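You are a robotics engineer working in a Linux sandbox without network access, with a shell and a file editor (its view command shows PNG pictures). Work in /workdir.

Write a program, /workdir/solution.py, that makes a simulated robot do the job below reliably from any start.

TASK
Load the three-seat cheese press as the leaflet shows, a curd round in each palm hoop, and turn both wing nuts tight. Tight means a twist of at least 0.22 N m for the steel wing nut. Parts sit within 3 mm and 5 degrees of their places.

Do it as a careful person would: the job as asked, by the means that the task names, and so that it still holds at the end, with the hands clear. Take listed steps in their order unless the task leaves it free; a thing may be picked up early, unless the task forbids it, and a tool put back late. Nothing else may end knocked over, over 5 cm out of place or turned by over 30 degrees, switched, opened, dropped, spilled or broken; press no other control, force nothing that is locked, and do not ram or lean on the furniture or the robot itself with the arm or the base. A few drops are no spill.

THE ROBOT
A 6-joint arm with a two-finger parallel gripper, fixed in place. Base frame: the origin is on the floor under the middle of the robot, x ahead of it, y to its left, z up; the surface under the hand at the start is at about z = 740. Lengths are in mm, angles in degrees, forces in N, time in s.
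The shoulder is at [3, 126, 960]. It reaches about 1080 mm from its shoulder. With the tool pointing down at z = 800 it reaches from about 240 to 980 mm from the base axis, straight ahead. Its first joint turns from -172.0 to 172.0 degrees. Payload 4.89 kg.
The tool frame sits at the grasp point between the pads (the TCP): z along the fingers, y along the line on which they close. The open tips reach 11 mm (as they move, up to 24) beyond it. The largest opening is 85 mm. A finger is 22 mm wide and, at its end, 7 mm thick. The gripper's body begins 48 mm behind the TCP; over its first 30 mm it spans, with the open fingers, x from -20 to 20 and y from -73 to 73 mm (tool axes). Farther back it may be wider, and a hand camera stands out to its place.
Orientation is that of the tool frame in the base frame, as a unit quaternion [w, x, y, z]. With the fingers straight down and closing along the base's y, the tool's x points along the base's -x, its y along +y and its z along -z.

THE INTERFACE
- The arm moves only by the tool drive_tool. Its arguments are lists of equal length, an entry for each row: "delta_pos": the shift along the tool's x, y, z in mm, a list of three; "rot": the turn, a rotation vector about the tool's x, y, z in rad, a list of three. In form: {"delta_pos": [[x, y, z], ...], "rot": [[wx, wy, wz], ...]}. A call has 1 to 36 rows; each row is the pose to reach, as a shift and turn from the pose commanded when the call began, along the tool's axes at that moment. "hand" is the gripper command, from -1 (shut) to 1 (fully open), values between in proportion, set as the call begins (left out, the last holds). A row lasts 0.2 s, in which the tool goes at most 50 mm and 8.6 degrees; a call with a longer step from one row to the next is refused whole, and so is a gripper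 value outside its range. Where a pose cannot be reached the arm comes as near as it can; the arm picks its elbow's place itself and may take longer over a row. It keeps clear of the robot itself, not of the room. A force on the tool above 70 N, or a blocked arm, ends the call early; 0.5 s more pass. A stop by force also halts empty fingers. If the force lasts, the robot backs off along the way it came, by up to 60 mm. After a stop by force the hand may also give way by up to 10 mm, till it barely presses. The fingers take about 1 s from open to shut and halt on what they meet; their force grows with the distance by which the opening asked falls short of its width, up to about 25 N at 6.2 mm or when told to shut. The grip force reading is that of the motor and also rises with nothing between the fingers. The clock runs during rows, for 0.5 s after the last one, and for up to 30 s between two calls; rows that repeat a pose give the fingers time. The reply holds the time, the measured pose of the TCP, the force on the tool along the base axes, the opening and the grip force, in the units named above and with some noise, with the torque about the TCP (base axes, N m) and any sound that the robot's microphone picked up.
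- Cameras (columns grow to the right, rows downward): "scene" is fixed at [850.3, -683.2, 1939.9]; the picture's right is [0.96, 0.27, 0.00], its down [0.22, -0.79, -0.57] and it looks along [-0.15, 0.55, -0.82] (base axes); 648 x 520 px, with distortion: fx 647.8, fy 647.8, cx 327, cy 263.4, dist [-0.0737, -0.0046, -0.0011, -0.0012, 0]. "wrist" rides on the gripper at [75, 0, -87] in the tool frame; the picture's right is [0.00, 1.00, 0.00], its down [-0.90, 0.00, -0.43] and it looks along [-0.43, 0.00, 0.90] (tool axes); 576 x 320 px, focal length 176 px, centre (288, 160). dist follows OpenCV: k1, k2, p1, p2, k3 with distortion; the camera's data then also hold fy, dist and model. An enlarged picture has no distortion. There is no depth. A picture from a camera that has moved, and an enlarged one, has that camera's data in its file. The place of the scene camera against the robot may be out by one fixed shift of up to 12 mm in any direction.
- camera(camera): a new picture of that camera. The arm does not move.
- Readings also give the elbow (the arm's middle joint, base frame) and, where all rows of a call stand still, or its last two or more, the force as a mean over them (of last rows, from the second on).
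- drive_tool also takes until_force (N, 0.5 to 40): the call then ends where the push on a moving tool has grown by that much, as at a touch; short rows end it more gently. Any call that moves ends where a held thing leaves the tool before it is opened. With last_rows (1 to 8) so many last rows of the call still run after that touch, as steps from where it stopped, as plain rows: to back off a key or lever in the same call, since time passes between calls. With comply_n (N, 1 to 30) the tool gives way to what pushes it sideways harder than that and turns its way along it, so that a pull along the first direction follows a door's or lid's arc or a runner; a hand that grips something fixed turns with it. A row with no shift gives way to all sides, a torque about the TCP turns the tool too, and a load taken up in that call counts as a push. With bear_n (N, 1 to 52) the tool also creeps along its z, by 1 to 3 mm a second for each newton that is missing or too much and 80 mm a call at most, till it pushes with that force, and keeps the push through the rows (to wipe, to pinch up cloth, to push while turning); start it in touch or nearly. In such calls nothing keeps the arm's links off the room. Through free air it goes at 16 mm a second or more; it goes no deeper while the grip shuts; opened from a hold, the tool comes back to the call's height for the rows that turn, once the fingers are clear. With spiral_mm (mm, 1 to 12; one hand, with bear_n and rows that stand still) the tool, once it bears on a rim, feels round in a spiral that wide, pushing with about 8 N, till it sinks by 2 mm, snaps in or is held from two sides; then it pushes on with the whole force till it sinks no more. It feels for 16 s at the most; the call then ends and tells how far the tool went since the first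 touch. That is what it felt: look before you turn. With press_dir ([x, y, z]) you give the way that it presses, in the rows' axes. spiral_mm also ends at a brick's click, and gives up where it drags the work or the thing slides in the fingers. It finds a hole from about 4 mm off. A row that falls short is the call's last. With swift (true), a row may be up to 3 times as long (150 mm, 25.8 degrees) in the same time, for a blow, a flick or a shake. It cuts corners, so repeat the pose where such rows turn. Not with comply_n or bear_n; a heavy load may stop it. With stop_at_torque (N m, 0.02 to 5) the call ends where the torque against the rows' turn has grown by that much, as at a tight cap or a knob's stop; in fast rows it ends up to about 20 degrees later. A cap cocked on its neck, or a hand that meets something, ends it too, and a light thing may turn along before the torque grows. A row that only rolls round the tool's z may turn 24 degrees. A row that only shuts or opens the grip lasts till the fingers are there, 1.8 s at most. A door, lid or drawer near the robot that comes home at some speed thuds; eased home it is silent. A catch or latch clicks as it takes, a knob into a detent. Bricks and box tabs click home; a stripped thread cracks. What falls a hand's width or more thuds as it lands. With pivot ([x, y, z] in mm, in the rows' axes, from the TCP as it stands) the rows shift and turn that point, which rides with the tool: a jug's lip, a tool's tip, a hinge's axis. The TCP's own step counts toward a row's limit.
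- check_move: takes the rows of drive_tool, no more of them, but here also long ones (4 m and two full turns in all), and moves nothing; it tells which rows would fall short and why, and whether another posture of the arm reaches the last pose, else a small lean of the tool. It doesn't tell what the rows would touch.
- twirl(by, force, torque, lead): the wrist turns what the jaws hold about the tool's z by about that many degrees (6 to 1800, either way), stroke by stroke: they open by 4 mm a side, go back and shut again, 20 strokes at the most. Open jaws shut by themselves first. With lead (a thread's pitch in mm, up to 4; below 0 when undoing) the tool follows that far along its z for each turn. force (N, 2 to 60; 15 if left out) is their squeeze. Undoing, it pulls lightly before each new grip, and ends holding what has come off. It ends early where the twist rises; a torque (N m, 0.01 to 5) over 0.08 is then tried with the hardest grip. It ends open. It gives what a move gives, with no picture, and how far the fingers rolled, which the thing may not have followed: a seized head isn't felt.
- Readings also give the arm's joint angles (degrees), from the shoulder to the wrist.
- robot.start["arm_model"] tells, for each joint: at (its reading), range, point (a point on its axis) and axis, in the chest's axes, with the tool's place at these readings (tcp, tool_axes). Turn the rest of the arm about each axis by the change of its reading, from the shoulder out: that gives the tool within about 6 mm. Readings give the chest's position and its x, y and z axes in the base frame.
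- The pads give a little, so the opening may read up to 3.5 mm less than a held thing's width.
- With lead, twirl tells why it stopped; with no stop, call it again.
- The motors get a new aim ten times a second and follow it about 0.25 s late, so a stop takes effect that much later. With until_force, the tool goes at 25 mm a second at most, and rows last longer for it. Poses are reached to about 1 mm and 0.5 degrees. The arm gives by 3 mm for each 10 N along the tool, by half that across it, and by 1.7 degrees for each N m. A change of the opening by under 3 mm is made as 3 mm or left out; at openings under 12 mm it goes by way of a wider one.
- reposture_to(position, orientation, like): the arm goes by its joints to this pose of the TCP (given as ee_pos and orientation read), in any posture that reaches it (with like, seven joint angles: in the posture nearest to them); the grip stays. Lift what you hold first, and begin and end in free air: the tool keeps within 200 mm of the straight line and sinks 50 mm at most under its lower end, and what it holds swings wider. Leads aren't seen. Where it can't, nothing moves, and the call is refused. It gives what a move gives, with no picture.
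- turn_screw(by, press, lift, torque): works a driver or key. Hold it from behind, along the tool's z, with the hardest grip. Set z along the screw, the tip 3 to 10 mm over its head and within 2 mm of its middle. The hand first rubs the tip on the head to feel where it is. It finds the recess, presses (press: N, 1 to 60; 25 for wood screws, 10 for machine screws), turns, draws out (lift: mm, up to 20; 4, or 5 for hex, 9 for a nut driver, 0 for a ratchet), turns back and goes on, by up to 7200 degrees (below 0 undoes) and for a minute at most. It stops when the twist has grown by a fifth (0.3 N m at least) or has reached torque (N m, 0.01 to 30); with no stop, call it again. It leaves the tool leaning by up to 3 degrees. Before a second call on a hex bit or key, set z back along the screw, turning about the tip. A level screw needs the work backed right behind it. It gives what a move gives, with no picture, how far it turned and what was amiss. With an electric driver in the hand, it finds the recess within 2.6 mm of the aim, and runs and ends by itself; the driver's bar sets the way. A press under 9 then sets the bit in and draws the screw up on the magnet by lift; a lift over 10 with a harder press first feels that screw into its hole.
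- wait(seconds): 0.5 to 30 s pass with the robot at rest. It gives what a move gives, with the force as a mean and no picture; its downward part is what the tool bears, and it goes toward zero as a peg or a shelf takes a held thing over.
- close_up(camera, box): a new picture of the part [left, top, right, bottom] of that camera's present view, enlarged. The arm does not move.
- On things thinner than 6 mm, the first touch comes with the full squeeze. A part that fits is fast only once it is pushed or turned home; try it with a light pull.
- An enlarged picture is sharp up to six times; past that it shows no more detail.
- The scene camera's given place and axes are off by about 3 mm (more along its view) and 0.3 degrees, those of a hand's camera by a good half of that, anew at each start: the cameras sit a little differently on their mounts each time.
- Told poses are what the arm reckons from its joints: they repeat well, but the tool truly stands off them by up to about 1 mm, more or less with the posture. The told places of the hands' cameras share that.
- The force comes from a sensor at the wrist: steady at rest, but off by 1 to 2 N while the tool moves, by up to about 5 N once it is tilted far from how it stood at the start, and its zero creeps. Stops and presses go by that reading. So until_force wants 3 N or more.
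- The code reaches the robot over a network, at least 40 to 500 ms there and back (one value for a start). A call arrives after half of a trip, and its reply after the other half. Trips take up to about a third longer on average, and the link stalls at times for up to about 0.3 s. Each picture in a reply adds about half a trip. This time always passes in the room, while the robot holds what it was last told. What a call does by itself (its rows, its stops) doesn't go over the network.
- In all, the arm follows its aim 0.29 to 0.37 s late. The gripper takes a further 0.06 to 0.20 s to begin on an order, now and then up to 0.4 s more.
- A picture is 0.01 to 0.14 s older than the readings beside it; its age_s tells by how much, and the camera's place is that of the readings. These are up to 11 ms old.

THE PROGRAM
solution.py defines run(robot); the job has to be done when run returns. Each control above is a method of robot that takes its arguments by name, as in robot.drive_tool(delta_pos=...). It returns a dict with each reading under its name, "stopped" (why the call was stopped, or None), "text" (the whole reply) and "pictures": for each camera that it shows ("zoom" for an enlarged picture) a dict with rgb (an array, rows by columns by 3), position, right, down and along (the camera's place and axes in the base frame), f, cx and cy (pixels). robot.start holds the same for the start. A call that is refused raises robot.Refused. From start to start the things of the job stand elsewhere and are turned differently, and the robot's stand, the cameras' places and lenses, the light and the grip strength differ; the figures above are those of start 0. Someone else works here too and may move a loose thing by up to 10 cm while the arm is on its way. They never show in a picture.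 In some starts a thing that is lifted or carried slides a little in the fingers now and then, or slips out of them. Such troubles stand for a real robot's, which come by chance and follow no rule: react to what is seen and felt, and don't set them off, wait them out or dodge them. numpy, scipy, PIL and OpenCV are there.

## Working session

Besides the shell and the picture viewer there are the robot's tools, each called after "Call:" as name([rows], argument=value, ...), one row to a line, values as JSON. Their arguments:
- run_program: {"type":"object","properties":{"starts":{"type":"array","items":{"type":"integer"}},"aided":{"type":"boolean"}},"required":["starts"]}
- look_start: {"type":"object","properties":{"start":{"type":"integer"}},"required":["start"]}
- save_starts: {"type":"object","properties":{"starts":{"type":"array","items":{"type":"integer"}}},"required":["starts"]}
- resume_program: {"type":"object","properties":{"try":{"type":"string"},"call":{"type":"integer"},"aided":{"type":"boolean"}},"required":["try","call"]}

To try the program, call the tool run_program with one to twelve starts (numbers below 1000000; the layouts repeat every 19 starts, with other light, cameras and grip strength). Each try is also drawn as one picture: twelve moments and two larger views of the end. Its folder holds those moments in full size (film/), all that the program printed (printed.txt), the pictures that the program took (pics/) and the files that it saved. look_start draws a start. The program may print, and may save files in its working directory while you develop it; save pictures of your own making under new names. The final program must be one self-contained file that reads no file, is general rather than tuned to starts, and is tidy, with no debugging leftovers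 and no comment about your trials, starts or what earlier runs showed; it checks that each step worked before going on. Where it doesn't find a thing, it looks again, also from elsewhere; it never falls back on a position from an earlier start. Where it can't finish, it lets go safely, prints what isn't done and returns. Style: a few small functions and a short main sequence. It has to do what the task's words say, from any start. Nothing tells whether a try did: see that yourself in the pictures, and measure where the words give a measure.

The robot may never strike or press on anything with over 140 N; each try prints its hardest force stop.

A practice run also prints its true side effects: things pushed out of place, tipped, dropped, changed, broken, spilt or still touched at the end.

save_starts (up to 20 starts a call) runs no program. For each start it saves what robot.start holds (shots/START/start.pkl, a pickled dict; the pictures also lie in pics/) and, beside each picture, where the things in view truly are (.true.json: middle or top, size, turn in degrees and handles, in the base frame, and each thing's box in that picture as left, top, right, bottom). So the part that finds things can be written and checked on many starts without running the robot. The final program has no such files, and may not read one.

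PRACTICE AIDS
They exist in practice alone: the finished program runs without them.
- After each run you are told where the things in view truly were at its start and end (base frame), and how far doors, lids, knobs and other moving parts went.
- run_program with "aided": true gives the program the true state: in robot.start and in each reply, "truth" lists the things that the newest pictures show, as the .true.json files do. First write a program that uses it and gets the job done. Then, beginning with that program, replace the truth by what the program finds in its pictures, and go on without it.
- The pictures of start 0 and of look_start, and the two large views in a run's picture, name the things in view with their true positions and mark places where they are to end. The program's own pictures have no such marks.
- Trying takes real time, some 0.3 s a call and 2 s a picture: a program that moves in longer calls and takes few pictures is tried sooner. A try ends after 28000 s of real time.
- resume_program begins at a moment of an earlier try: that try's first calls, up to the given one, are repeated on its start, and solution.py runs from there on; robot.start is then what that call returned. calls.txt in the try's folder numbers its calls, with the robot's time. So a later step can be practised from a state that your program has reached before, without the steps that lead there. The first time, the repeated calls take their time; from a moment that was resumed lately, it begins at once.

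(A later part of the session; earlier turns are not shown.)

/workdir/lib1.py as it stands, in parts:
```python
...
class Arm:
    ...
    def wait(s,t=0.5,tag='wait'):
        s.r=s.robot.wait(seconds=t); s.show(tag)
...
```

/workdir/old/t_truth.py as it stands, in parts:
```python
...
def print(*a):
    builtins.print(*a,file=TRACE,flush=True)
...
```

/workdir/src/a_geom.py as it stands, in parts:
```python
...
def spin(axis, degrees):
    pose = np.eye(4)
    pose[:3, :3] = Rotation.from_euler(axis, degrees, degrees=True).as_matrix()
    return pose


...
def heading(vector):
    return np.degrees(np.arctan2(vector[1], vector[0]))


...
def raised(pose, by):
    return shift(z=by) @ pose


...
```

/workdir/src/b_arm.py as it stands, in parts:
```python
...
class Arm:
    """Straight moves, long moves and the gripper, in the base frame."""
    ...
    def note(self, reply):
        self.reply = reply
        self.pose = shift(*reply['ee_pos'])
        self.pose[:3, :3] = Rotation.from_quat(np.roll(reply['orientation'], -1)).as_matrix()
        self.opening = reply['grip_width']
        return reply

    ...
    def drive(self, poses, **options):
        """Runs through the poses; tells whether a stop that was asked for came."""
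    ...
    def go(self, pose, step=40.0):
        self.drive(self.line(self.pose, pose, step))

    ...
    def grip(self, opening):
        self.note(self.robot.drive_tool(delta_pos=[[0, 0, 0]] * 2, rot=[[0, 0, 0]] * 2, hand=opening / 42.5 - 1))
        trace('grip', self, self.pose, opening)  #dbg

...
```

```bash
cd /workdir && cat src/d_fit.py src/e_chart.py
```

```text
# ---------------------------------------------------------------- fitting shapes to pictures

def hand_solids(opening):
    end, pad = tip(opening), opening / 2
    finger = [box((-12, 12), (pad - 0.5, pad + 9), (end - 38, end + 0.5)),
              np.vstack([box((-8, 8), (pad + 6, pad + 12), (end - 12,)), box((-20, 20), (pad + 4, pad + 28), (end - 40,)),
                         box((-20, 20), (15, 76), (-50, -78))])]
    return finger + [solid * (1, -1, 1) for solid in finger] + [box((-37, 37), (-30, 30), (-52, -78))]


class View:
    """A picture of the wrist camera, with the means to hold shapes against it."""

    def __init__(self, picture, eye):
        self.eye, self.opening = eye, eye.arm.opening
        self.told = camera_pose(picture)
        self.tool = self.told @ inverse(eye.mount)
        self.f, self.centre = picture['f'], np.array([picture['cx'], picture['cy']]) - 0.5
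        light = np.log(picture['rgb'].astype(np.float32) + 10)
        self.image = np.dstack([light[..., 0] - light[..., 1], light[..., 2] - light[..., 1], light[..., 1]])
        self.open = np.zeros(light.shape[:2], np.float32)
        self.open[2:-2, 2:-2] = 1
        for solid in hand_solids(self.opening):
            self.hide(moved(self.tool, solid))
        self.cache = {}

    @property
    def camera(self):
        return self.told @ self.eye.error

    def project(self, points):
        camera = self.camera
        local = (points - camera[:3, 3]) @ camera[:3, :3]
        return self.centre + self.f * local[..., :2] / np.maximum(local[..., 2:], 10)

    def scale(self, pose):
        """Pixels to a millimetre at a pose."""
        return self.f / max((inverse(self.told) @ pose)[2, 3], 10)

    def hide(self, solid):
        cv2.fillConvexPoly(self.open, cv2.convexHull(self.project(solid).astype(np.int32)), 0)

    @staticmethod
    def sample(image, pixels):
        pixels = np.atleast_3d(pixels.astype(np.float32).T).T if pixels.ndim < 3 else pixels.astype(np.float32)
        return cv2.remap(image, pixels, None, cv2.INTER_LINEAR)

    def edges(self, blur):
        """Colour gradients as strength and doubled direction."""
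        blur = max(round(blur * 2) / 2, 0.8)
        if blur not in self.cache:
            smooth = cv2.GaussianBlur(self.image * np.float32([2, 2, 1]), (0, 0), blur)
            dy, dx = (slope * blur for slope in np.gradient(smooth, axis=(0, 1)))
            self.cache[blur] = np.dstack([(dx * dx + dy * dy).sum(2), (dx * dx - dy * dy).sum(2), (2 * dx * dy).sum(2)])
        return self.cache[blur]

    def grain(self, blur):
        """Edge directions, about 1 long on any clear edge, and where the picture is open."""
        key = 'grain', max(round(blur * 2) / 2, 0.8)
        if key not in self.cache:
            edges = self.edges(blur)
            near = cv2.GaussianBlur(edges[..., 0], (0, 0), 1.5 * key[1])
            weight = self.open / (0.5 * edges[..., 0] + near * 0.8 + FAINT ** 2)
            self.cache[key] = np.dstack([edges[..., 1] * weight, edges[..., 2] * weight, self.open])
        return self.cache[key]

    def tint(self, name):
        """How well each pixel has the colour of a part."""
        if name not in self.cache:
            self.cache[name] = likeness(cv2.blur(self.image, (3, 3)) - self.eye.ground, name) * self.open
        return self.cache[name]

    def outline(self, name, pose, count, marks=True):
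        """Points of a shape that should show as edges, in its own frame; their normals in the picture; how many are outer ones."""
        loops = []
        for solid in SOLIDS[name]:
            pixels = self.project(moved(pose, solid)).astype(np.float32)
            loops.append(solid[cv2.convexHull(pixels, returnPoints=False)[:, 0]])
        solids = len(loops)
        sight = self.told[:3, 3] - pose[:3, 3]
        if marks and sight @ pose[:3, 2] > 0.5 * np.linalg.norm(sight):
            loops += MARKS.get(name, [])
        loops = [np.vstack([loop, loop[:1]]) for loop in loops]
        drawn = [self.project(moved(pose, loop)) for loop in loops]
        sides = [np.diff(line, axis=0) for line in drawn]
        runs = [np.r_[0, np.cumsum(np.hypot(*side.T) + 1e-9)] for side in sides]
        pitch = sum(run[-1] for run in runs) / count
        points, normals = [], []
        for k, (loop, side, run) in enumerate(zip(loops, sides, runs)):
            at = np.arange(pitch * (k * 0.618 % 1), run[-1] - 1e-6, pitch)
            i = np.searchsorted(run, at, 'right') - 1
            length = (run[i + 1] - run[i])[:, None]
            share = (at - run[i])[:, None] / length
            pixels, keep = drawn[k][i] + share * side[i], np.ones(len(at), bool)
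            for other in range(solids) if k < solids else ():
                if other != k:
                    offset = pixels[:, None] - drawn[other][:-1]
                    keep &= (sides[other][:, 0] * offset[..., 1] < sides[other][:, 1] * offset[..., 0]).any(1)
            points.append((loop[i] + share * (loop[i + 1] - loop[i]))[keep])
            normals.append((side[i][:, ::-1] * (1, -1) / length)[keep])
        return np.vstack(points), np.vstack(normals), sum(map(len, points[:solids]))

    def trace(self, name, pose, reach, marks=True):
        """Model points, their normals, and the pixels of the best edges within reach."""
        points, normals, _ = self.outline(name, pose, 320 if name in ('bed', 'beam') else 140, marks)
        pixels = self.project(moved(pose, points))
        shown = self.sample(self.open, pixels)[0] > 0.99
        points, normals, pixels = points[shown], normals[shown], pixels[shown]
        if len(points) < 8:
            return points[:0], normals[:0], pixels[:0]
        span = max(reach * self.scale(pose), 2.5)
        steps = np.linspace(-span, span, 2 * int(span * 2) + 1)
        edges = self.sample(self.edges(span / 8), pixels[:, None] + steps[:, None] * normals[:, None])
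        across = edges[..., 1] * (normals[:, :1] ** 2 - normals[:, 1:] ** 2) + edges[..., 2] * 2 * normals.prod(1)[:, None]
        strength = np.sqrt(np.maximum(across, 0))
        peak = (strength >= np.roll(strength, 1, 1)) & (strength >= np.roll(strength, -1, 1)) & (across > 0.6 * edges[..., 0])
        peak[:, [0, -1]] = False
        merit = peak * strength * np.exp(-(steps / span) ** 2)
        best = merit.argmax(1)
        rows = np.arange(len(best))
        around = strength[rows[:, None], np.clip(best[:, None] + (-1, 0, 1), 0, len(steps) - 1)]
        vertex = 0.5 * (around[:, 0] - around[:, 2]) / np.minimum(around @ (1, -2, 1), -1e-9)
        found = merit[rows, best] > FAINT / 2
        hits = pixels + (steps[best] + np.clip(vertex, -0.5, 0.5) * (steps[1] - steps[0]))[:, None] * normals
        return points[found], normals[found], hits[found]

    def misses(self, pose, traced):
        points, normals, hits = traced
        return ((self.project(moved(pose, points)) - hits) * normals).sum(1) / self.scale(pose)


FAINT = 0.015


def likeness(colours, name):
    tint = np.float32(KINDS[name].tint)
    depth = np.clip(colours[..., :2] @ tint / (tint @ tint), 0.95, 1.3)
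    return np.exp(-np.square(colours[..., :2] - depth[..., None] * tint).sum(-1) / (0.06 + 0.16 * np.hypot(*tint)) ** 2)


def camera_pose(picture):
    pose = shift(*picture['position'])
    pose[:3, :3] = Rotation.from_matrix(np.column_stack([picture[axis] for axis in ('right', 'down', 'along')])).as_matrix()
    return pose


def nudge(values):
    """The small pose made of three shifts and three turns."""
    pose = shift(*values[:3])
    pose[:3, :3] = Rotation.from_rotvec(values[3:], degrees=True).as_matrix()
    return pose


def match(views, name, poses, reach, step=2.0):
    """Slides each pose over the table, scoring its outline's edges and the colour within. Returns scores and poses."""
    grid = np.arange(-(reach // step), reach // step + 1) * step
    slides = box(grid, grid, (0,))
    results = []
    for pose in poses:
        edges = colour = shown = 0.0
        for view in views:
            points, normals, outer = view.outline(name, pose, 72, name != 'bed')
            pixels, scale = view.project(moved(pose, points) + slides[:, None]), view.scale(pose)
            grain = view.sample(view.grain(0.5 * step * scale), pixels)
            edges += (grain[..., 0] @ (normals[:, 0] ** 2 - normals[:, 1] ** 2) + grain[..., 1] @ (2 * normals.prod(1))) / len(points)
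            colour += view.sample(view.tint(name), (pixels - 2.5 * scale * normals)[:, :outer:2]).mean(1)
            shown += grain[..., 2].mean(1)
        shown = np.maximum(shown + 0.1, 0.7)
        scores = edges / shown * np.minimum(0.25 + 1.25 * colour / shown, 1)
        results.append((scores.max(), shift(*slides[scores.argmax()]) @ pose))
    return results


def solve(misses, play, start, scale):
    """Robust Gauss-Newton; play is how far each value is expected to stray from 0."""
    values, free = np.array(start, float), np.flatnonzero(play)
    for _ in range(3):
        miss = misses(values)
        slopes = np.column_stack([(misses(values + 0.01 * np.eye(len(play))[k]) - miss) / 0.01 for k in free])
        weight = 1 / (scale ** 2 + miss ** 2) / 4
        prior = 1 / np.square(play)[free]
        values[free] -= np.linalg.solve((slopes.T * weight) @ slopes + np.diag(prior),
                                        (slopes.T * weight) @ miss + prior * values[free])
    return values


def fit(views, name, pose, play, reaches=(3, 2, 1.2), axes=np.eye(4), marks=True):
    """Pulls a pose onto the edges. Play is along and about the axes."""
    frame = axes.copy()
    frame[:3, 3] = moved(pose, (0, 0, KINDS[name].height / 2))
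    local, values = inverse(frame) @ pose, np.zeros(6)

    def misses(trial):
        return np.concatenate([view.misses(frame @ nudge(trial) @ local, traced) for view, traced in zip(views, traces)])

    for reach in reaches:
        traces = [view.trace(name, frame @ nudge(values) @ local, reach, marks) for view in views]
        values = solve(misses, np.array(play, float), values, reach / 4)
    return frame @ nudge(values) @ local


def calibrate(eye, views, pose):
    """Finds how the wrist camera really sits, from pictures of the bed from all sides. Returns the bed's pose."""
    values = np.zeros(12)

    def misses(trial):
        eye.error = nudge(trial[6:])
        return np.concatenate([view.misses(pose @ nudge(trial[:6]), traced) for view, traced in zip(views, traces)])

    turned = [pose @ spin('z', turn) for turn in range(-3, 4)]
    poses = [max(match([view], 'bed', turned, 24, 3), key=lambda result: result[0])[1] for view in views]
    for reach in (12, 12, 9, 7, 5, 3, 2, 2, 1.5, 1.2):
        traces = [view.trace('bed', seen, reach, reach <= 2) for view, seen in zip(views, poses)]
        values = solve(misses, np.array([20, 20, 0, 0, 0, 5, 4, 4, 6, 0.5, 0.5, 0.5]), values, reach / 4)
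        eye.error, poses = nudge(values[6:]), [pose @ nudge(values[:6])] * len(views)
    return poses[0]

def odds(part, others):
    """A weight for a pose: less for an unusual tilt, and for one that floats or sinks into something."""
    tilt, points = tilt_of(part.pose), part.points
    gap = min((other.gap(points).min() for other in others if apart(other.pose, part.pose) < 350), default=99)
    borne = points[:, 2].min() < TABLE + 3 or gap < 3
    leaning = min(abs(tilt - rest) for rest in (0, 90, 103, 120, 180)) > 0.01
    weight = (0.85 if gap < 5 else 0.7) if leaning else 1.0 if round(tilt) in (0, part.kind.tilts[0]) else 0.9
    return weight * (1.0 if borne and gap > -5 else 0.6)


def ranked(name, results, others=None):
    """Scores and poses, best first; with the other parts given, weighted by their odds."""
    if others is not None:
        results = [(score * odds(Part(name, pose), others), pose) for score, pose in results]
    return sorted(results, key=lambda result: -result[0])


def recognise(views, name, poses, reach, others=()):
    """The best of the poses after sliding and fitting, as score and pose."""
    fitted = []
    for _, pose in ranked(name, match(views, name, poses, reach), others)[:4]:
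        turn = 10 if KINDS[name].half[0] or 1 < tilt_of(pose) < 179 else 0
        fitted.append(fit(views, name, pose, (5, 5, 0, 0, 0, turn)))
        if len(fitted) < 4 and name not in ('bed', 'board'):
            fitted.append(fit(views, name, pose, (5, 5, 5, 8, 8, turn), (4, 3, 2, 1.2)))
    return ranked(name, match(views, name, fitted, 0, 1.2), others)[0]


class Chart:
    """The table from above, pieced together from the nearest views."""
    CELL = 3.0

    def __init__(self, views):
        self.views, self.eye = views, views[0].eye
        spots = np.array([view.told[:2, 3] for view in views])
        self.low = spots.min(0) - 620
        self.cells = self.grid(*(np.arange(low, high, self.CELL) for low, high in zip(self.low, spots.max(0) + 620)))
        image = weights = 0.0
        for view, spot in zip(views, spots):
            pixels = view.project(self.cells)
            weight = (view.sample(view.open, pixels) > 0.99) * np.exp(-np.square((self.cells[..., :2] - spot) / 100).sum(2))
            image, weights = image + view.sample(view.image, pixels) * weight[..., None], weights + weight
        self.seen = weights > 0
        image = np.float32(image / np.maximum(weights, 1e-300)[..., None])
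        if self.eye.ground is None:
            blue = (image[..., 1] - image[..., 0])[self.seen]
            self.eye.ground = np.median(image[self.seen][blue > 0.5 * np.percentile(blue, 90)], 0)
        self.colours = cv2.GaussianBlur(image, (0, 0), 0.7) - self.eye.ground
        self.warm = self.colours[..., 0] - self.colours[..., 1]

    @staticmethod
    def grid(xs, ys):
        return np.stack(np.meshgrid(xs, ys, [TABLE + 12], indexing='ij'), -1)[:, :, 0]

    def cover(self, outlines, margin):
        """The cells within a margin of convex outlines."""
        mask = np.ones(self.seen.shape, np.uint8)
        mask[0, 0] = 0
        for outline in outlines:
            corners = np.int32((outline[:, :2] - self.low) / self.CELL + 0.5)
            cv2.fillConvexPoly(mask, cv2.convexHull(corners[:, ::-1].copy()), 0)
        return cv2.distanceTransform(mask, cv2.DIST_L2, 5) * self.CELL <= margin

    def mark_bounds(self, parts):
        """Notes each cell's distance from the end of the bare table, and from what stands on it or behind it."""
        rims = cv2.morphologyEx(self.colours[..., 2], cv2.MORPH_TOPHAT, disc(3))
        other = ((self.warm > 0.17) | (rims > 0.15) | ~self.seen) & ~self.cover([part.points for part in parts], 12)
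        labels, _ = ndimage.label(other, np.ones((3, 3)))
        long = [k for k, (rows, columns) in enumerate(ndimage.find_objects(labels), 1)
                if np.hypot(rows.stop - rows.start, columns.stop - columns.start) * self.CELL > 110]
        table, hub = self.eye.table[:, 0], self.eye.arm.hub[:2]
        other = np.isin(labels, long)
        behind = self.cover([hub + np.vstack([1.6 * (table - hub), 12 * (table - hub)])], 0)
        behind &= np.linalg.norm(self.cells[..., :2] - hub, axis=2) > 420
        self.bare, self.clear = (cv2.distanceTransform(np.uint8(~mask), cv2.DIST_L2, 5) * self.CELL
                                 for mask in (other | ~self.cover([table], 0), other & behind))

    def read(self, layer, points):
        cells = np.int32(np.clip((points[..., :2] - self.low) / self.CELL, 0, np.array(layer.shape) - 1))
        return layer[cells[..., 0], cells[..., 1]]

    def peaks(self, name, parts):
        """Likely places of a part beside the known ones, each with its yaw."""
        kind = KINDS[name]
        heat = likeness(self.colours, name)
        if name == 'nut':
            light = np.uint8(np.clip(self.colours[..., 2] * 60 + 128, 0, 255))
            heat = np.minimum(cv2.absdiff(light, cv2.medianBlur(light, 15)), 24) * np.clip(self.warm, 0.02, 0.2)
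        free = self.seen & ~self.cover([part.points for part in parts], 0 if kind.half[1] else 5)
        free &= self.cover([self.eye.table[:, 0]], 0)
        if not kind.half[1]:
            free &= cv2.dilate(cv2.erode(np.uint8((self.warm > 0.15) & free), disc(15)), disc(18)) == 0
        span = np.arange(-(size := (kind.half[0] + kind.round + 20) // self.CELL), size + 1) * self.CELL
        responses = []
        for yaw in range(0, 180, 4) if kind.half[1] else (0,):
            local = np.abs(moved(spin('z', -yaw), self.grid(span, span)))[..., :2]
            out = (local - kind.half).max(2) if kind.half[1] else np.linalg.norm(local, axis=2) - kind.round - kind.half[0] / 2
            inner, outer = out < 0, (out > 5) & (out < 15)
            responses.append(cv2.filter2D(np.float32(heat * free), -1, np.float32(inner / inner.sum() - 0.7 * outer / outer.sum())))
        best, yaws = np.max(responses, 0), 4 * np.argmax(responses, 0)
        tops = np.argwhere((best == ndimage.maximum_filter(best, 25 if kind.half[1] else 9)) & (best > 0.02) & free)
        tops = tops[np.argsort(-best[tuple(tops.T)])[:16 if name == 'nut' else kind.count + 5]]
        return [(self.cells[i, j], yaws[i, j]) for i, j in tops if self.facing(self.cells[i, j])]

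    def facing(self, spot):
        """The nearest views that show a spot."""
        views = [view for view in self.views if view.sample(view.open, view.project(spot[None])).min() > 0.9]
        return sorted(views, key=lambda view: np.linalg.norm(view.told[:3, 3] - spot))[:3]


def disc(radius):
    return cv2.getStructuringElement(cv2.MORPH_ELLIPSE, (2 * radius + 1, 2 * radius + 1))
```

```bash
cd /workdir && cat src/f_eye.py src/f_sight.py src/t_log.py build.py ed.py tr.sh show.py
```

```text
# ---------------------------------------------------------------- looking

def table_points(picture, joints=()):
    """Points of the blue table top that a picture shows, leaving out the robot's blue joint caps."""
    camera, centre = camera_pose(picture), (picture['cx'], picture['cy'])
    light = np.log(cv2.blur(picture['rgb'].astype(np.float32), (5, 5)) + 10)
    blue = light[..., 2] - light[..., 0]
    mask = np.uint8(blue > max(0.4 * np.percentile(blue, 90), 0.1))
    for joint in joints:
        joint = moved(inverse(camera), joint)
        scale = picture['f'] / max(joint[2], 200)
        cv2.circle(mask, np.int32(centre + scale * joint[:2]), int(200 * scale), 0, -1)
    labels, _ = ndimage.label(cv2.morphologyEx(mask, cv2.MORPH_OPEN, np.ones((7, 7))))
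    pixels = np.argwhere(labels == np.bincount(labels[labels > 0], minlength=2)[1:].argmax() + 1)[:, ::-1]
    rays = np.column_stack([(pixels - centre) / picture['f'], np.ones(len(pixels))]) @ camera[:3, :3].T
    return np.float32(camera[:2, 3] + rays[:, :2] * (TABLE - camera[2, 3]) / np.minimum(rays[:, 2:], -0.2))


class Eye:
    """The wrist camera, and the places from which it overlooks the table."""

    def __init__(self, arm):
        start = arm.robot.start
        self.arm, self.lens = arm, start['pictures']['wrist']
        self.mount, self.error, self.ground = inverse(arm.pose) @ camera_pose(self.lens), np.eye(4), None
        joints = np.add(start['chest position'], start['arm_model']['point'])
        self.table = cv2.convexHull(np.vstack([table_points(start['pictures']['scene'], joints), table_points(self.lens)]))

    def inside(self, pose):
        """How far a pose is inside the table's outline."""
        return cv2.pointPolygonTest(self.table, pose[:2, 3].tolist(), True)

    def picture(self, window):
        reply = self.arm.robot.close_up(camera='wrist', box=[int(round(edge)) for edge in window])
        keep(self, reply)  #dbg
        return reply['pictures']['zoom']

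    def zoom(self, points, margin):
        """A view of the points with a margin round them."""
        local = moved(inverse(self.arm.pose @ self.mount @ self.error), points)
        scale = self.lens['f'] / np.maximum(local[:, 2:], 20)
        pixels, size = local[:, :2] * scale + (self.lens['cx'], self.lens['cy']), np.array(self.lens['rgb'].shape[1::-1])
        low = np.clip((pixels - margin * scale).min(0), 0, size * 5 / 6)
        high = np.clip((pixels + margin * scale).max(0), low + size / 12, size)
        return View(self.picture([*low, *high]), self)

    def stations(self):
        """High poses well inside the table's outline, and so clear of the walls, by their bearing."""
        for swing in range(-140, 141, 2):
            spots = [shift(*self.arm.hub[:2], TABLE + 410) @ spin('z', swing) @ shift(out) for out in (570, 510, 630, 450, 690)]
            for spot in [spot for spot in spots if self.inside(spot) > 115][:1]:
                yield swing, spot @ attitude(-90, -8) @ shift(-40)

    def sweep(self, spacing=20):
        """Views of the whole table; each may show more of it, and so open up further stations."""
        views, now = {}, self.arm.bearing(self.arm.pose)
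        while True:
            gaps = [(min((abs(swing - done) for done in views), default=spacing), swing, pose) for swing, pose in self.stations()]
            options = [(abs(gap - spacing) / 4 + abs(swing - now) / 10, swing, pose) for gap, swing, pose in gaps if gap > spacing / 2]
            if not options:
                break
            _, now, pose = min(options)
            self.arm.follow(self.arm.route(pose, pose[2, 3], 700), pose, opening=85)
            TAG[0] = 'survey'  #dbg
            picture = self.picture([140, 0, 500, 185])
            self.table = cv2.convexHull(np.vstack([self.table[:, 0], table_points(picture)]))
            views[now] = View(picture, self)
        if not views:
            raise Trouble('the table is not to be seen')
        return list(views.values())

    def align(self, bed):
        """Takes the camera's mounting error, and the bed's pose, from views all round the bed."""
        views = []
        for turn in (-150, -60, 30, 120):
            pose = at_height(shift(*bed.pose[:2, 3]), CRUISE) @ attitude(self.arm.bearing(bed.pose) + turn) @ shift(-20)
            self.arm.follow(self.arm.route(pose, CRUISE if views else self.arm.pose[2, 3], 900 if views else 600), pose)
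            TAG[0] = 'calib'  #dbg
            views.append(self.zoom(bed.points, 15))
        bed.pose = calibrate(self, views, bed.pose)


class Bench:
    """Finds the parts, keeps track of them, and moves the hand between them."""

    def __init__(self, arm):
        self.arm, self.eye, self.parts, self.doubts = arm, Eye(arm), [], []

    def named(self, name):
        return [part for part in self.parts if part.name == name]

    def beside(self, part):
        return [other for other in self.parts if other is not part]

    @property
    def bed(self):
        return self.named('bed')[0]

    def survey(self):
        """Finds the parts and the tall things round them; with parts missing, looks again from other places."""
        views = []
        for spacing in (20, 13, 9):
            views += self.eye.sweep(spacing)
            if not self.named('bed') and self.find(Chart(views), 'bed', 1):
                self.eye.align(self.bed)
            self.chart = Chart(views)
            for name, kind in KINDS.items():
                if self.named('bed') and len(self.named(name)) < kind.count:
                    self.find(self.chart, name, kind.count - len(self.named(name)), usual=spacing == 20)
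            missing = [name for name, kind in KINDS.items() if len(self.named(name)) < kind.count and name != 'board']
            if not missing:
                self.chart.mark_bounds(self.parts)
                return
        raise Trouble('not to be found: ' + ', '.join(missing))

    def find(self, chart, name, count, usual=True, least=0.33):
        """Adds up to so many further parts of a kind; tells whether there was one."""
        tilts = KINDS[name].tilts[:1 if usual else None]
        tries = [(spot, rests(name, tilts, yaws=yaw + np.arange(-3, 4, 1.5) if KINDS[name].half[1] else None), 14)
                 for spot, yaw in chart.peaks(name, self.parts)]
        supports = [part for part in self.parts if part.kind.half[1] and not KINDS[name].half[1]]
        for support in self.named('board') * (name == 'curd') if usual else supports:
            tiles = box(*(np.arange(-200, 201, 50),) * 2, (0,)) + support.middle[:3, 3]
            poses = rests(name, tilts, (support.points[:, 2].max() - TABLE,)) + rests(name, (20,))
            tries += [(spot, poses, 25) for spot in tiles[support.gap(tiles) < 35] if chart.facing(spot)]
        coarse = []
        for spot, poses, reach in tries:
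            results = match(chart.facing(spot), name, [shift(*spot[:2]) @ pose for pose in poses], reach)
            coarse += [(score, pose, spot) for score, pose in ranked(name, results, self.parts)[:1]]
        fine = [recognise(chart.facing(spot), name, [pose], 2, self.parts)
                for _, pose, spot in sorted(coarse, key=lambda result: -result[0])[:count + 4]]
        fine = [(score * 0.75 ** sum(Part(name, pose).overlaps(doubt) for doubt in self.doubts), pose) for score, pose in fine]
        known = len(self.parts)
        for score, pose in ranked(name, fine):
            part = Part(name, pose)
            if score > least and len(self.parts) < known + count and not any(map(part.overlaps, self.named(name))):
                say('  found', name, round(score, 2), np.round(pose[:3, 3], 1), round(tilt_of(pose)))  #dbg
                self.parts.append(part)
        return len(self.parts) > known

    def search(self, part):
        """Looks for a part that is not where it was: round that place first, then all over the table."""
        say('  search', part.name, np.round(part.pose[:3, 3]))  #dbg
        views = []
        for turn in (-45, 45):
            self.hover(part.middle, self.arm.bearing(part.pose) + turn, TABLE + 270, 85)
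            TAG[0] = 'search ' + part.name  #dbg
            views.append(self.eye.zoom(part.points, 150))
        self.parts.remove(part)
        if not (self.find(Chart(views), part.name, 1, False, 0.45) or
                any(self.find(Chart(self.eye.sweep(spacing)), part.name, 1, False) for spacing in (18, 11))):
            raise Trouble(f'a {part.name} is lost')
        self.doubts.append(part)

    def look(self, part, reach):
        """Refines a loose part's pose from where the hand is; tells whether it is there."""
        TAG[0] = 'far ' + part.name  #dbg
        view, middle, others = self.eye.zoom(part.points, reach + 10), part.middle, self.beside(part)
        levels = [0] + [other.points[:, 2].max() - TABLE for other in others
                        if other.kind.half[1] and other.gap(at_height(middle, TABLE)[:3, 3]) < reach]
        yaws = heading(middle[:, 0]) + np.arange(-6, 7, 2) if part.kind.half[1] else None
        poses = [shift(*middle[:2, 3]) @ pose for pose in rests(part.name, part.kind.tilts, levels, yaws)]
        score, pose = recognise([view], part.name, poses + [part.pose], reach, others)
        say('  look', part.name, round(score, 2), np.round(pose[:3, 3], 1), 'tilt', round(tilt_of(pose)), 'moved', round(apart(pose, part.pose), 1), truth_error(Part(part.name, pose)))  #dbg
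        there = score > 0.4 and not any(Part(part.name, pose).overlaps(other) for other in others if other.name == part.name)
        if there:
            part.pose = pose
        return there

    def shows(self, part):
        """Tells whether a part is seen where it is thought to be."""
        TAG[0] = 'under ' + part.name  #dbg
        score, _ = match([self.eye.zoom(part.points, 12)], part.name, [part.pose], 2.4, 1.2)[0]
        say('  shows', part.name, round(score, 2))  #dbg
        return score > 0.38

    def look_at_bed(self, reach):
        """Refines the bed's pose from high up, and moves what is loaded along with it; tells whether it is there."""
        bed, loaded = self.bed, [part for part in self.parts if part.loaded]
        TAG[0] = 'over bed'  #dbg
        view, pose = self.eye.zoom(bed.points, reach + 12), bed.pose
        for part in ([] if reach else loaded) + ([Part(self.arm.held[0].name, self.arm.pose @ self.arm.held[1])] if self.arm.held else []):
            view.hide(part.points)
        if reach:
            _, pose = ranked('bed', match([view], 'bed', [pose @ spin('z', turn) for turn in np.arange(-30, 31, 1.5)], reach, 3))[0]
        pose = fit([view], 'bed', pose, (4, 4, 0, 0, 0, 2), (7, 5, 3), marks=False)
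        score, pose = match([view], 'bed', [fit([view], 'bed', pose, (2, 2, 0, 0, 0, 1), (2, 1.2))], 0)[0]
        say('  bed', round(score, 2), np.round((inverse(bed.pose) @ pose)[:2, 3], 1), round(heading((inverse(bed.pose) @ pose)[:, 0]), 2), truth_error(Part('bed', pose)))  #dbg
        if score > 0.42:
            change = pose @ inverse(bed.pose)
            for part in loaded + [bed]:
                part.pose = change @ part.pose
        return score > 0.42

    def find_bed(self):
        """Goes high over the bed and takes its pose afresh."""
        self.arm.rise()
        for turn in (90, 0):
            across = heading(self.bed.pose[:, 0]) + turn
            across += 180 * (np.cos(np.radians(across - self.arm.bearing(self.bed.pose))) < 0)
            self.hover(self.bed.pose, across, TABLE + 280)
            if self.look_at_bed(0) or self.look_at_bed(120):
                return
        raise Trouble('the bed is not to be seen')

    def look_in_hand(self):
        """Corrects the held part's place in the fingers, where they leave enough of it in view."""
        part, hold = self.arm.held
        if part.kind.half[0]:
            return
        TAG[0] = 'held ' + part.name  #dbg
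        view = self.eye.zoom(Part(part.name, self.arm.pose @ hold).points, 10)
        poses = [fit([view], part.name, self.arm.pose @ shift(z=slid) @ hold, (2, 0.5, 3, 0.5, 1.5, 0), axes=self.arm.pose) for slid in (0, 5)]
        score, pose = max(match([view], part.name, poses, 0, 1.2), key=lambda result: result[0])
        slid = (inverse(self.arm.pose) @ Part(part.name, pose).middle - Part(part.name, hold).middle)[:3, 3]
        say('  held', part.name, round(score, 2), np.round(slid, 1), round(tilt_of(pose), 1), truth_error(Part(part.name, pose)))  #dbg
        if score < 0.3:
            raise Mishap(f'the {part.name} is not in the fingers as it was')
        self.arm.held = part, shift(slid[0], 0, slid[2]) @ hold

    def seated(self, name, pose):
        """The pose of a part that is seen to sit at its place, or None."""
        TAG[0] = 'done ' + name  #dbg
        view = self.eye.zoom(Part(name, pose).points, 12)
        if name == 'curd':
            share = view.sample(view.tint(name), view.project(moved(pose, np.vstack([ring(6, 30), ring(14, 30)])))).mean()
            say('  seated curd', round(share, 2), truth_error(Part(name, pose)))  #dbg
            return pose if share > 0.5 else None
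        _, seen = match([view], name, [pose], 2.4, 1.2)[0]
        score, seen = match([view], name, [fit([view], name, seen, (2, 2, 0, 0, 0, 10 * (name == 'nut')), (2, 1.2))], 0, 1.2)[0]
        free = fit([view], name, seen, (2, 2, 3, 3, 3, 3))  #dbg
        say('  seated', name, round(score, 2), np.round((seen - pose)[:2, 3], 1), round(heading((inverse(pose) @ seen)[:, 0]), 1), 'free', np.round((free - pose)[:3, 3], 1), round(tilt_of(free), 1), truth_error(Part(name, seen)))  #dbg
        return seen if score > 0.38 and apart(seen, pose) < 4 else None

    def room(self, poses, opening, target=None, hold=None):
        """For each pose, the least distance from the hand, and the target if held, to anything else."""
        fingers, body = hand_points(opening)
        load = [] if hold is None else [Part(target.name, hold).shell]
        points = np.array([moved(pose, np.vstack([body, fingers, *load])) for pose in poses])
        gaps = [part.gap(points[:, :len(body)] if part is target else points) for part in self.parts]
        gaps += [self.chart.read(self.chart.clear, points), points[:, :len(body), 2] - TABLE + 5]
        return np.min([gap.min(1) for gap in gaps], 0)

    def plan(self, pose, opening=0, height=CRUISE):
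        """The cost and the route with the most room; a load is carried no higher than it has to be."""
        arm, (part, hold) = self.arm, self.arm.held or (None, None)
        heights = [height]
        if part and height <= CRUISE:
            hang = max(end[2, 3] - Part(part.name, end @ hold).points[:, 2].min() for end in (arm.pose, pose))
            heights = [TABLE + hang + over for over in (30, 58, 100, 155)]
        options = []
        for level, height in enumerate(heights):
            for detour, reach in enumerate((900, 680, 560, 450)):
                route = arm.route(pose, height, reach)
                lack = np.maximum(14 - self.room(route[::2], max(arm.opening, opening), part, hold), 0)
                options.append((lack @ lack + 1e4 * (not all(map(arm.reaches, route[::4]))) + 8 * level + detour, route))
                if not lack.any():
                    break
        return min(options, key=lambda option: option[0])

    def travel(self, pose, opening=0, height=CRUISE):
        cost, route = self.plan(pose, opening, height)
        say('  travel cost', round(cost), 'height', round(route[0][2, 3] - TABLE))  #dbg
        self.arm.follow(route, pose, 34 if self.arm.held else 42, opening)

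    def hover(self, pose, yaw, height=CRUISE, opening=0):
        """Brings the hand over a pose, drawn back as far as its reach and the tall things demand."""
        outward = self.arm.bearing(pose)
        options = [shift(*pose[:2, 3], height) @ spin('z', outward) @ shift(-back) @ attitude(turn)
                   for back in (0, 40, -40, 80, 120, 160) for turn in (yaw - outward, 0)]
        merits = np.minimum(self.room(options, opening or self.arm.opening), 15) + 1e3 * np.array([*map(self.arm.reaches, options)])
        self.travel(options[np.argmax(merits)], opening, height)

import pickle, builtins
TRACE=open('trace.txt','w')
def say(*a):
    builtins.print(*a,file=TRACE,flush=True)
LOG = []
TAG=['survey']
def trace(tag, arm, goal, options):
    r=arm.reply
    extra={k:v for k,v in r.items() if k not in ('stopped','text','time_s','ee_pos','orientation','wrist_force','wrist_torque','grip_width','grip_force','joint angles','elbow','chest position','chest axes','truth','pictures','mean force','arm_model') and not k.startswith(('joints allow','stopped in'))}
    e=(arm.pose-goal)[:3,3]
    say(f"    t={r['time_s']} p={r['ee_pos']} e={np.round(e,1).tolist()} F={r['wrist_force']} T={r['wrist_torque']} w={r['grip_width']} gf={r['grip_force']} q6={r['joint angles'][6]} {options or ''} {(r['stopped'] or '')[:70]} {str(extra or '')[:150]}")
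def keep(eye, reply):
    pic=reply['pictures']['zoom']
    p={k:v for k,v in pic.items() if k!='rgb'}; p['png']=cv2.imencode('.png',pic['rgb'][:,:,::-1])[1]
    LOG.append(dict(tag=TAG[0],pic=p,pose=eye.arm.pose.copy(),opening=eye.arm.opening,truth=reply.get('truth'),time=eye.arm.reply['time_s'],table=eye.table,error=eye.error))
    say('    pic',len(LOG)-1,TAG[0])
def dump():
    pickle.dump(LOG,open('log.pkl','wb'))
def truth_error(part):
    T=[t for t in (LOG[-1]['truth'] or []) if part.name in t['name']] if LOG else []
    if not T: return ''
    m=part.middle[:3,3].copy()
    if part.name=='bed': m[2]=805
    t=min(T,key=lambda t:np.linalg.norm(t['centre']-m))
    return f"ERR {np.round(m-t['centre'],1)} ttilt {t['tilt']}"
import sys,re
files=['a_geom','b_arm','c_plan','d_fit','e_chart','f_eye','f_sight','g_job']
src=''.join(open(f'/workdir/src/{f}.py').read() for f in files)
if 'final' in sys.argv:
    src=''.join(l for l in src.splitlines(True) if not l.rstrip().endswith('#dbg'))
else:
    src+=open('/workdir/src/t_log.py').read()
    for a in sys.argv[1:]:
        if a.endswith('.py'): src+=open(a).read()
open('/workdir/solution.py','w').write(src)
compile(src,'solution.py','exec'); print(len(src.splitlines()),'lines')
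def sub(path, old, new):
    path='/workdir/src/'+path
    s=open(path).read(); assert s.count(old)==1, (path, old, s.count(old)); open(path,'w').write(s.replace(old,new))
def between(path, a, b, new):
    path='/workdir/src/'+path
    s=open(path).read(); i=s.index(a); j=s.index(b,i) if b else len(s); open(path,'w').write(s[:i]+new+s[j:])
#!/bin/bash
# usage: tr.sh run [from-pattern]  -> condensed trace
grep -v "^    " runs/$1/trace.txt | grep -v "travel\|found" | sed -n "/${2:-.}/,\$p" | sed -e 's/ttilt/tt/; s/  */ /g; s/\[ /[/g' | cut -c1-125
import sys; from ds import *; from mont import mont
L=load('runs/'+sys.argv[1]); ims=[]
for a in sys.argv[2:]:
    e=L[int(a)]; im=rgb(e)[:,:,::-1].copy(); cv2.putText(im,f"{a} {e['tag']}",(4,16),0,0.6,(0,255,255),2); ims.append(im)
mont(ims,'tmp/m.png',3 if len(ims)<10 else 4,1.0 if len(ims)<7 else 0.75)
```

View /workdir/start0/pics/000_scene.png

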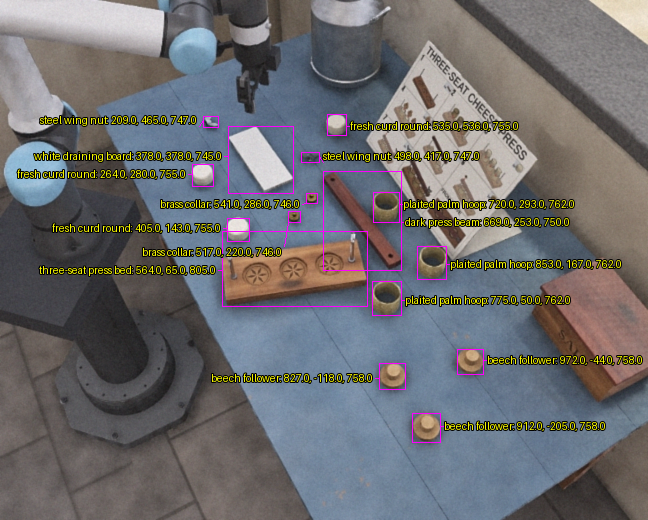

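```bash
cd /workdir && sed -n 360,410p runs/019_start0/calls.txt | cut -c1-220; tail -60 runs/019_start0/trace.txt | cut -c1-230; cat e6.py | head -50
```

```text
360 855.4 s drive_tool
361 863.1 s drive_tool
362 864.5 s drive_tool
363 865.5 s drive_tool
364 869.4 s drive_tool
365 872.8 s drive_tool
366 873.0 s close_up
367 876.7 s drive_tool
368 878.5 s drive_tool
369 889.5 s drive_tool
370 891.1 s drive_tool
371 892.1 s drive_tool
372 896.0 s drive_tool
373 899.2 s drive_tool
374 899.4 s close_up
375 903.1 s drive_tool
376 905.0 s drive_tool
377 913.1 s drive_tool
378 914.5 s drive_tool
379 915.5 s drive_tool
380 919.5 s drive_tool
381 922.7 s drive_tool
382 922.8 s close_up
383 926.4 s drive_tool
384 928.2 s drive_tool
385 929.3 s drive_tool
386 931.3 s drive_tool
387 932.3 s drive_tool
388 933.3 s drive_tool
389 936.9 s drive_tool
390 937.0 s close_up
391 940.8 s drive_tool
392 942.4 s drive_tool
393 943.3 s drive_tool
394 944.9 s drive_tool
395 945.9 s drive_tool
396 946.9 s drive_tool
397 950.3 s drive_tool
398 950.4 s close_up
399 954.2 s drive_tool
400 956.0 s drive_tool
401 957.3 s drive_tool
402 958.9 s drive_tool
403 959.9 s drive_tool
404 960.9 s drive_tool
405 964.7 s drive_tool
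406 964.8 s close_up
407 968.4 s drive_tool
408 970.2 s drive_tool
409 971.4 s drive_tool
410 973.0 s drive_tool
    t=889.5 p=[446.1, 10.6, 900.2] e=[-0.1, 0.0, -1.2] F=[0.3, -0.5, 3.6] T=[0.07, 0.1, 0.05] w=4.0 gf=21.2 q6=169.9 {'bear_n': 3, 'stop_at_torque': 0.12}  
  stroke 0.12 turned 340 stopped False height 119.6
    t=891.1 p=[446.0, 10.7, 899.3] e=[0.0, 0.0, 0.0] F=[0.4, -0.3, 0.0] T=[0.03, 0.06, 0.0] w=20.0 gf=0.0 q6=170.0 20.0  
    t=892.1 p=[446.2, 10.6, 928.1] e=[0.2, -0.1, 0.8] F=[0.2, -0.2, 0.1] T=[0.01, 0.01, -0.03] w=20.0 gf=0.0 q6=170.0   
    t=896.0 p=[446.2, 10.7, 927.8] e=[0.0, 0.1, -0.3] F=[0.8, -0.3, -0.1] T=[0.04, 0.11, -0.01] w=20.0 gf=0.0 q6=-170.0   
  travel cost 0 height 189
    t=899.2 p=[681.6, 122.0, 928.8] e=[0.2, 0.3, -0.1] F=[0.2, -0.4, -0.2] T=[0.05, 0.02, -0.02] w=26.0 gf=0.0 q6=-169.7 {'hand': -0.388235294117647}  
    pic 100 done nut
  seated nut 0.76 [ 0.2 -0.1] -0.3 free [-0.5  0.1 -1.4] 0.3 ERR [0.5 0.6 0.3] ttilt 0
    t=903.1 p=[681.7, 120.8, 900.4] e=[0.2, -0.8, -0.5] F=[0.4, -0.1, 0.4] T=[0.0, 0.04, -0.01] w=26.0 gf=0.0 q6=-170.2 {'until_force': 4.0}  
    t=905.0 p=[681.7, 121.0, 900.4] e=[0.0, 0.0, 0.0] F=[0.2, 0.9, 0.6] T=[-0.03, 0.03, -0.04] w=4.0 gf=21.5 q6=-170.2   
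    t=913.1 p=[681.7, 121.6, 899.1] e=[0.0, 0.6, -1.3] F=[0.1, -0.1, 2.5] T=[-0.02, 0.06, 0.1] w=4.0 gf=21.4 q6=169.9 {'bear_n': 3, 'stop_at_torque': 0.12}  
  stroke 0.12 turned 340 stopped False height 119.6
    t=914.5 p=[681.6, 121.5, 898.1] e=[0.0, 0.0, 0.0] F=[0.4, -0.2, 0.2] T=[0.01, 0.06, -0.02] w=20.0 gf=0.1 q6=169.9 20.0  
    t=915.5 p=[681.5, 121.4, 925.7] e=[-0.1, -0.1, -0.4] F=[0.2, -0.1, 0.1] T=[0.02, 0.03, -0.03] w=20.0 gf=0.1 q6=169.9   
    t=919.5 p=[681.4, 121.4, 925.9] e=[-0.1, 0.0, 0.2] F=[0.4, -0.3, -0.4] T=[0.05, 0.05, -0.03] w=20.0 gf=0.0 q6=-170.1   
  travel cost 0 height 188
    t=922.7 p=[446.1, 11.8, 926.9] e=[-0.1, 1.1, -0.8] F=[0.6, 0.1, 0.1] T=[-0.01, 0.1, -0.02] w=26.0 gf=0.1 q6=-169.8 {'hand': -0.388235294117647}  
    pic 101 done nut
  seated nut 0.75 [ 0.4 -0.1] 0.2 free [-0.5  0.4 -2.2] 0.2 ERR [ 0.6 -0.4  1.1] ttilt 0
    t=926.4 p=[446.8, 10.2, 900.6] e=[0.2, -0.4, 0.9] F=[0.6, -0.4, 0.1] T=[0.03, 0.1, -0.02] w=26.0 gf=0.1 q6=-170.0 {'until_force': 4.0}  
    t=928.2 p=[447.7, 11.0, 900.8] e=[0.0, 0.0, 0.0] F=[3.8, 3.0, 0.1] T=[0.09, 0.05, 0.05] w=4.0 gf=20.8 q6=-170.1   
    t=929.3 p=[446.9, 9.8, 900.8] e=[-0.8, -1.2, 0.0] F=[-2.8, -3.9, 1.6] T=[-0.05, 0.13, -0.08] w=4.0 gf=21.3 q6=-163.4 {'bear_n': 3, 'stop_at_torque': 0.12} stopped in row 3: the torque grew by the amount asked; the commanded p 
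  stroke 0.12 turned 7 stopped True height 119.6
    t=931.3 p=[446.8, 9.7, 900.8] e=[0.0, 0.0, 0.0] F=[0.5, 0.0, -0.1] T=[-0.02, 0.09, -0.02] w=20.0 gf=0.0 q6=-164.3 20.0  
    t=932.3 p=[447.5, 11.3, 928.2] e=[0.7, 1.6, -0.6] F=[0.4, -0.1, -0.1] T=[0.01, 0.08, -0.03] w=20.0 gf=0.0 q6=-164.0   
    t=933.3 p=[447.7, 11.3, 929.0] e=[0.2, 0.0, 0.8] F=[0.2, -0.2, -0.2] T=[0.03, 0.01, -0.02] w=20.0 gf=0.0 q6=-170.1   
  travel cost 0 height 189
    t=936.9 p=[681.5, 121.6, 928.3] e=[-0.0, -0.0, 0.6] F=[0.1, -0.4, 0.1] T=[0.06, 0.0, -0.02] w=26.0 gf=0.0 q6=-169.8 {'hand': -0.388235294117647}  
    pic 102 done nut
  seated nut 0.76 [-0.2  0. ] 0.2 free [-0.7  0.2 -1.2] 0.6 ERR [0.4 0.6 0.1] ttilt 0
    t=940.8 p=[681.4, 121.4, 900.2] e=[0.0, -0.2, 0.5] F=[0.2, 0.0, 0.3] T=[0.01, 0.03, -0.01] w=26.0 gf=0.0 q6=-170.3 {'until_force': 4.0}  
    t=942.4 p=[681.3, 121.4, 900.1] e=[0.0, 0.0, 0.0] F=[1.1, -0.6, 0.2] T=[0.05, 0.18, 0.12] w=4.0 gf=21.8 q6=-170.5   
    t=943.3 p=[681.4, 121.2, 900.1] e=[0.1, -0.2, 0.0] F=[0.4, -0.1, 0.7] T=[0.0, 0.07, -0.43] w=4.5 gf=21.4 q6=-168.6 {'bear_n': 3, 'stop_at_torque': 0.12} stopped in row 2: the torque grew by the amount asked; the commanded p 
  stroke 0.12 turned 2 stopped True height 119.6
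    t=944.9 p=[681.4, 121.3, 900.1] e=[0.0, 0.0, 0.0] F=[0.3, 0.1, 0.1] T=[0.0, 0.05, -0.03] w=20.8 gf=0.0 q6=-169.8 20.5  
    t=945.9 p=[681.6, 121.3, 927.3] e=[0.2, 0.0, -0.8] F=[0.0, -0.3, -0.2] T=[0.01, 0.01, -0.03] w=20.8 gf=0.0 q6=-169.8   
    t=946.9 p=[681.6, 121.3, 927.8] e=[0.0, 0.0, 0.5] F=[-0.1, -0.4, -0.4] T=[0.06, -0.02, -0.01] w=20.8 gf=0.0 q6=-163.4   
  travel cost 0 height 188
    t=950.3 p=[446.2, 10.8, 927.3] e=[-0.4, 0.2, -0.4] F=[0.4, -0.3, -0.1] T=[0.04, 0.07, 0.0] w=26.0 gf=0.0 q6=-163.3 {'hand': -0.388235294117647}  
    pic 103 done nut
  seated nut 0.68 [-0.5 -0.3] 0.4 free [-1.1  0.2 -1.5] 0.3 ERR [ 0.1 -0.6  1.1] ttilt 0
    t=954.2 p=[446.3, 10.9, 900.4] e=[0.2, 0.5, 0.7] F=[0.1, 0.0, 0.3] T=[-0.02, 0.03, -0.01] w=26.0 gf=0.0 q6=-163.3 {'until_force': 4.0}  
    t=956.0 p=[446.0, 10.5, 900.4] e=[0.0, 0.0, 0.0] F=[0.5, -0.5, 0.2] T=[0.01, 0.05, 0.02] w=4.0 gf=21.7 q6=-163.5   
    t=957.3 p=[446.3, 11.0, 900.4] e=[0.3, 0.5, 0.0] F=[0.5, 0.5, 0.3] T=[0.07, 0.01, 0.01] w=4.0 gf=20.9 q6=-160.0 {'stop_at_torque': 0.33} stopped in row 4: the torque grew by the amount asked; the commanded p 
  stroke 0.33 turned 3 stopped True height 119.6
    t=958.9 p=[446.2, 11.0, 900.4] e=[0.0, 0.0, 0.0] F=[0.2, -0.1, 0.0] T=[0.01, 0.03, 0.0] w=20.0 gf=0.0 q6=-160.2 20.0  
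    t=959.9 p=[446.3, 11.0, 928.5] e=[0.1, 0.0, 0.1] F=[0.0, -0.2, 0.1] T=[0.03, 0.0, -0.02] w=20.0 gf=0.0 q6=-160.2   
    t=960.9 p=[446.3, 11.0, 928.7] e=[0.0, 0.0, 0.2] F=[0.1, -0.2, -0.4] T=[0.01, 0.02, -0.03] w=20.0 gf=0.2 q6=-168.6   
  travel cost 0 height 189
    t=964.7 p=[680.8, 121.6, 926.7] e=[-0.6, -0.0, -1.0] F=[0.1, -0.5, 0.0] T=[0.06, 0.01, -0.02] w=26.0 gf=0.0 q6=-168.4 {'hand': -0.388235294117647}  
    pic 104 done nut
  seated nut 0.77 [ 0.1 -0.2] -0.2 free [-0.5 -0.  -1.2] 0.4 ERR [0.5 0.4 0.1] ttilt 0
    t=968.4 p=[681.9, 121.3, 899.9] e=[0.4, -0.1, 0.2] F=[0.2, 0.1, 0.4] T=[-0.01, 0.02, 0.0] w=26.0 gf=0.0 q6=-168.5 {'until_force': 4.0}  
    t=970.2 p=[681.8, 121.1, 899.9] e=[0.0, 0.0, 0.0] F=[-0.3, -1.1, 0.7] T=[-0.01, 0.16, -0.05] w=4.0 gf=21.3 q6=-168.4   
    t=971.4 p=[681.9, 121.4, 899.9] e=[0.1, 0.3, 0.0] F=[0.3, 0.1, 0.5] T=[-0.04, 0.02, 0.07] w=4.0 gf=21.4 q6=-166.5 {'stop_at_torque': 0.33} stopped in row 3: the torque grew by the amount asked; the commanded p 
  stroke 0.33 turned 2 stopped True height 119.6
    t=973.0 p=[681.9, 121.3, 899.9] e=[0.0, 0.0, 0.0] F=[0.4, -0.1, 0.2] T=[-0.02, 0.06, -0.01] w=20.0 gf=0.0 q6=-166.7 20.0  
    t=974.0 p=[681.6, 121.6, 927.6] e=[-0.3, 0.3, -0.3] F=[0.3, 0.1, -0.2] T=[-0.01, 0.05, -0.03] w=20.0 gf=0.1 q6=-166.7   
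    t=975.0 p=[682.1, 121.3, 945.3] e=[0.5, -0.3, 0.3] F=[-0.1, -0.2, -0.3] T=[0.03, -0.02, -0.03] w=20.0 gf=0.2 q6=-166.7   
def nut(a,P): 
    t=a.find('nut',np.array(P))[0]; print('   nut',t['centre'],t['yaw'],t['tilt']); return t,np.array(t['centre'])
def run(robot):
    a=Arm(robot)
    off=np.array([-0.54,-0.26,40.4]); S=np.array([516.3,-458.2,869.3])
    a.show('start'); nut(a,S)
    a.go(a.p-[0,0,16],step=1,until_force=4,tag='touch'); nut(a,S); a.zoom('wrist',S,35)
    for k in range(6):
        R=Rz(-55)@a.R; p=np.r_[S[:2],a.p[2]]-np.r_[(R@off)[:2],0]
        a.go(p,R,turn=12,bear_n=5,stop_at_torque=0.3,tag=f'turn{k}'); nut(a,S)
    a.zoom('wrist',S,35)
    a.go(a.p+[0,0,4],step=1,until_force=5,tag='pull'); nut(a,S)
    a.wait()
    a.hand(56,hold=4,tag='open'); nut(a,S); a.zoom('wrist',S,35)
```

```bash
cd /workdir && cat > x1.py <<'EOF'

def run(robot):
    np.set_printoptions(suppress=True)
    arm = Arm.__new__(Arm); arm.robot = robot; arm.hub = np.array([0, 0, 960.]); arm.held = None; arm.note(robot.start)
    def show(tag):
        r = arm.reply
        print(tag, 'q6', r['joint angles'][6], 'yaw', round(heading(arm.pose[:, 0]), 1), 'z', r['ee_pos'][2], 'F', r['wrist_force'], 'T', r['wrist_torque'], 'w', r['grip_width'], r['grip_force'], (r['stopped'] or '')[:200], r.get('sound', ''))
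    show('start')
    arm.drive([arm.pose] * 3, comply_n=1); show('comply')
    base = arm.pose.copy()
    for k in range(16):
        goal = arm.pose @ spin('z', 1.5)
        arm.note(robot.drive_tool(delta_pos=[[0, 0, 0]] * 4, rot=[[0, 0, np.radians(1.5)]] * 4)); show(f'step{k}')
        if k == 0: print(arm.reply['text'])
        if arm.reply['wrist_torque'][2] > 0.8: break
    arm.note(robot.wait(seconds=2)); show('wait')
    arm.grip(20); show('open')
    arm.grip(0); show('shut')
    for k in range(5):
        arm.note(robot.drive_tool(delta_pos=[[0, 0, 0]] * 4, rot=[[0, 0, np.radians(1.)]] * 4)); show(f'step{k}')
        if arm.reply['wrist_torque'][2] > 0.8: break
    arm.grip(20); show('open')
    arm.go(raised(arm.pose, 40))
EOF
python build.py x1.py
```

```text
1302 lines
```

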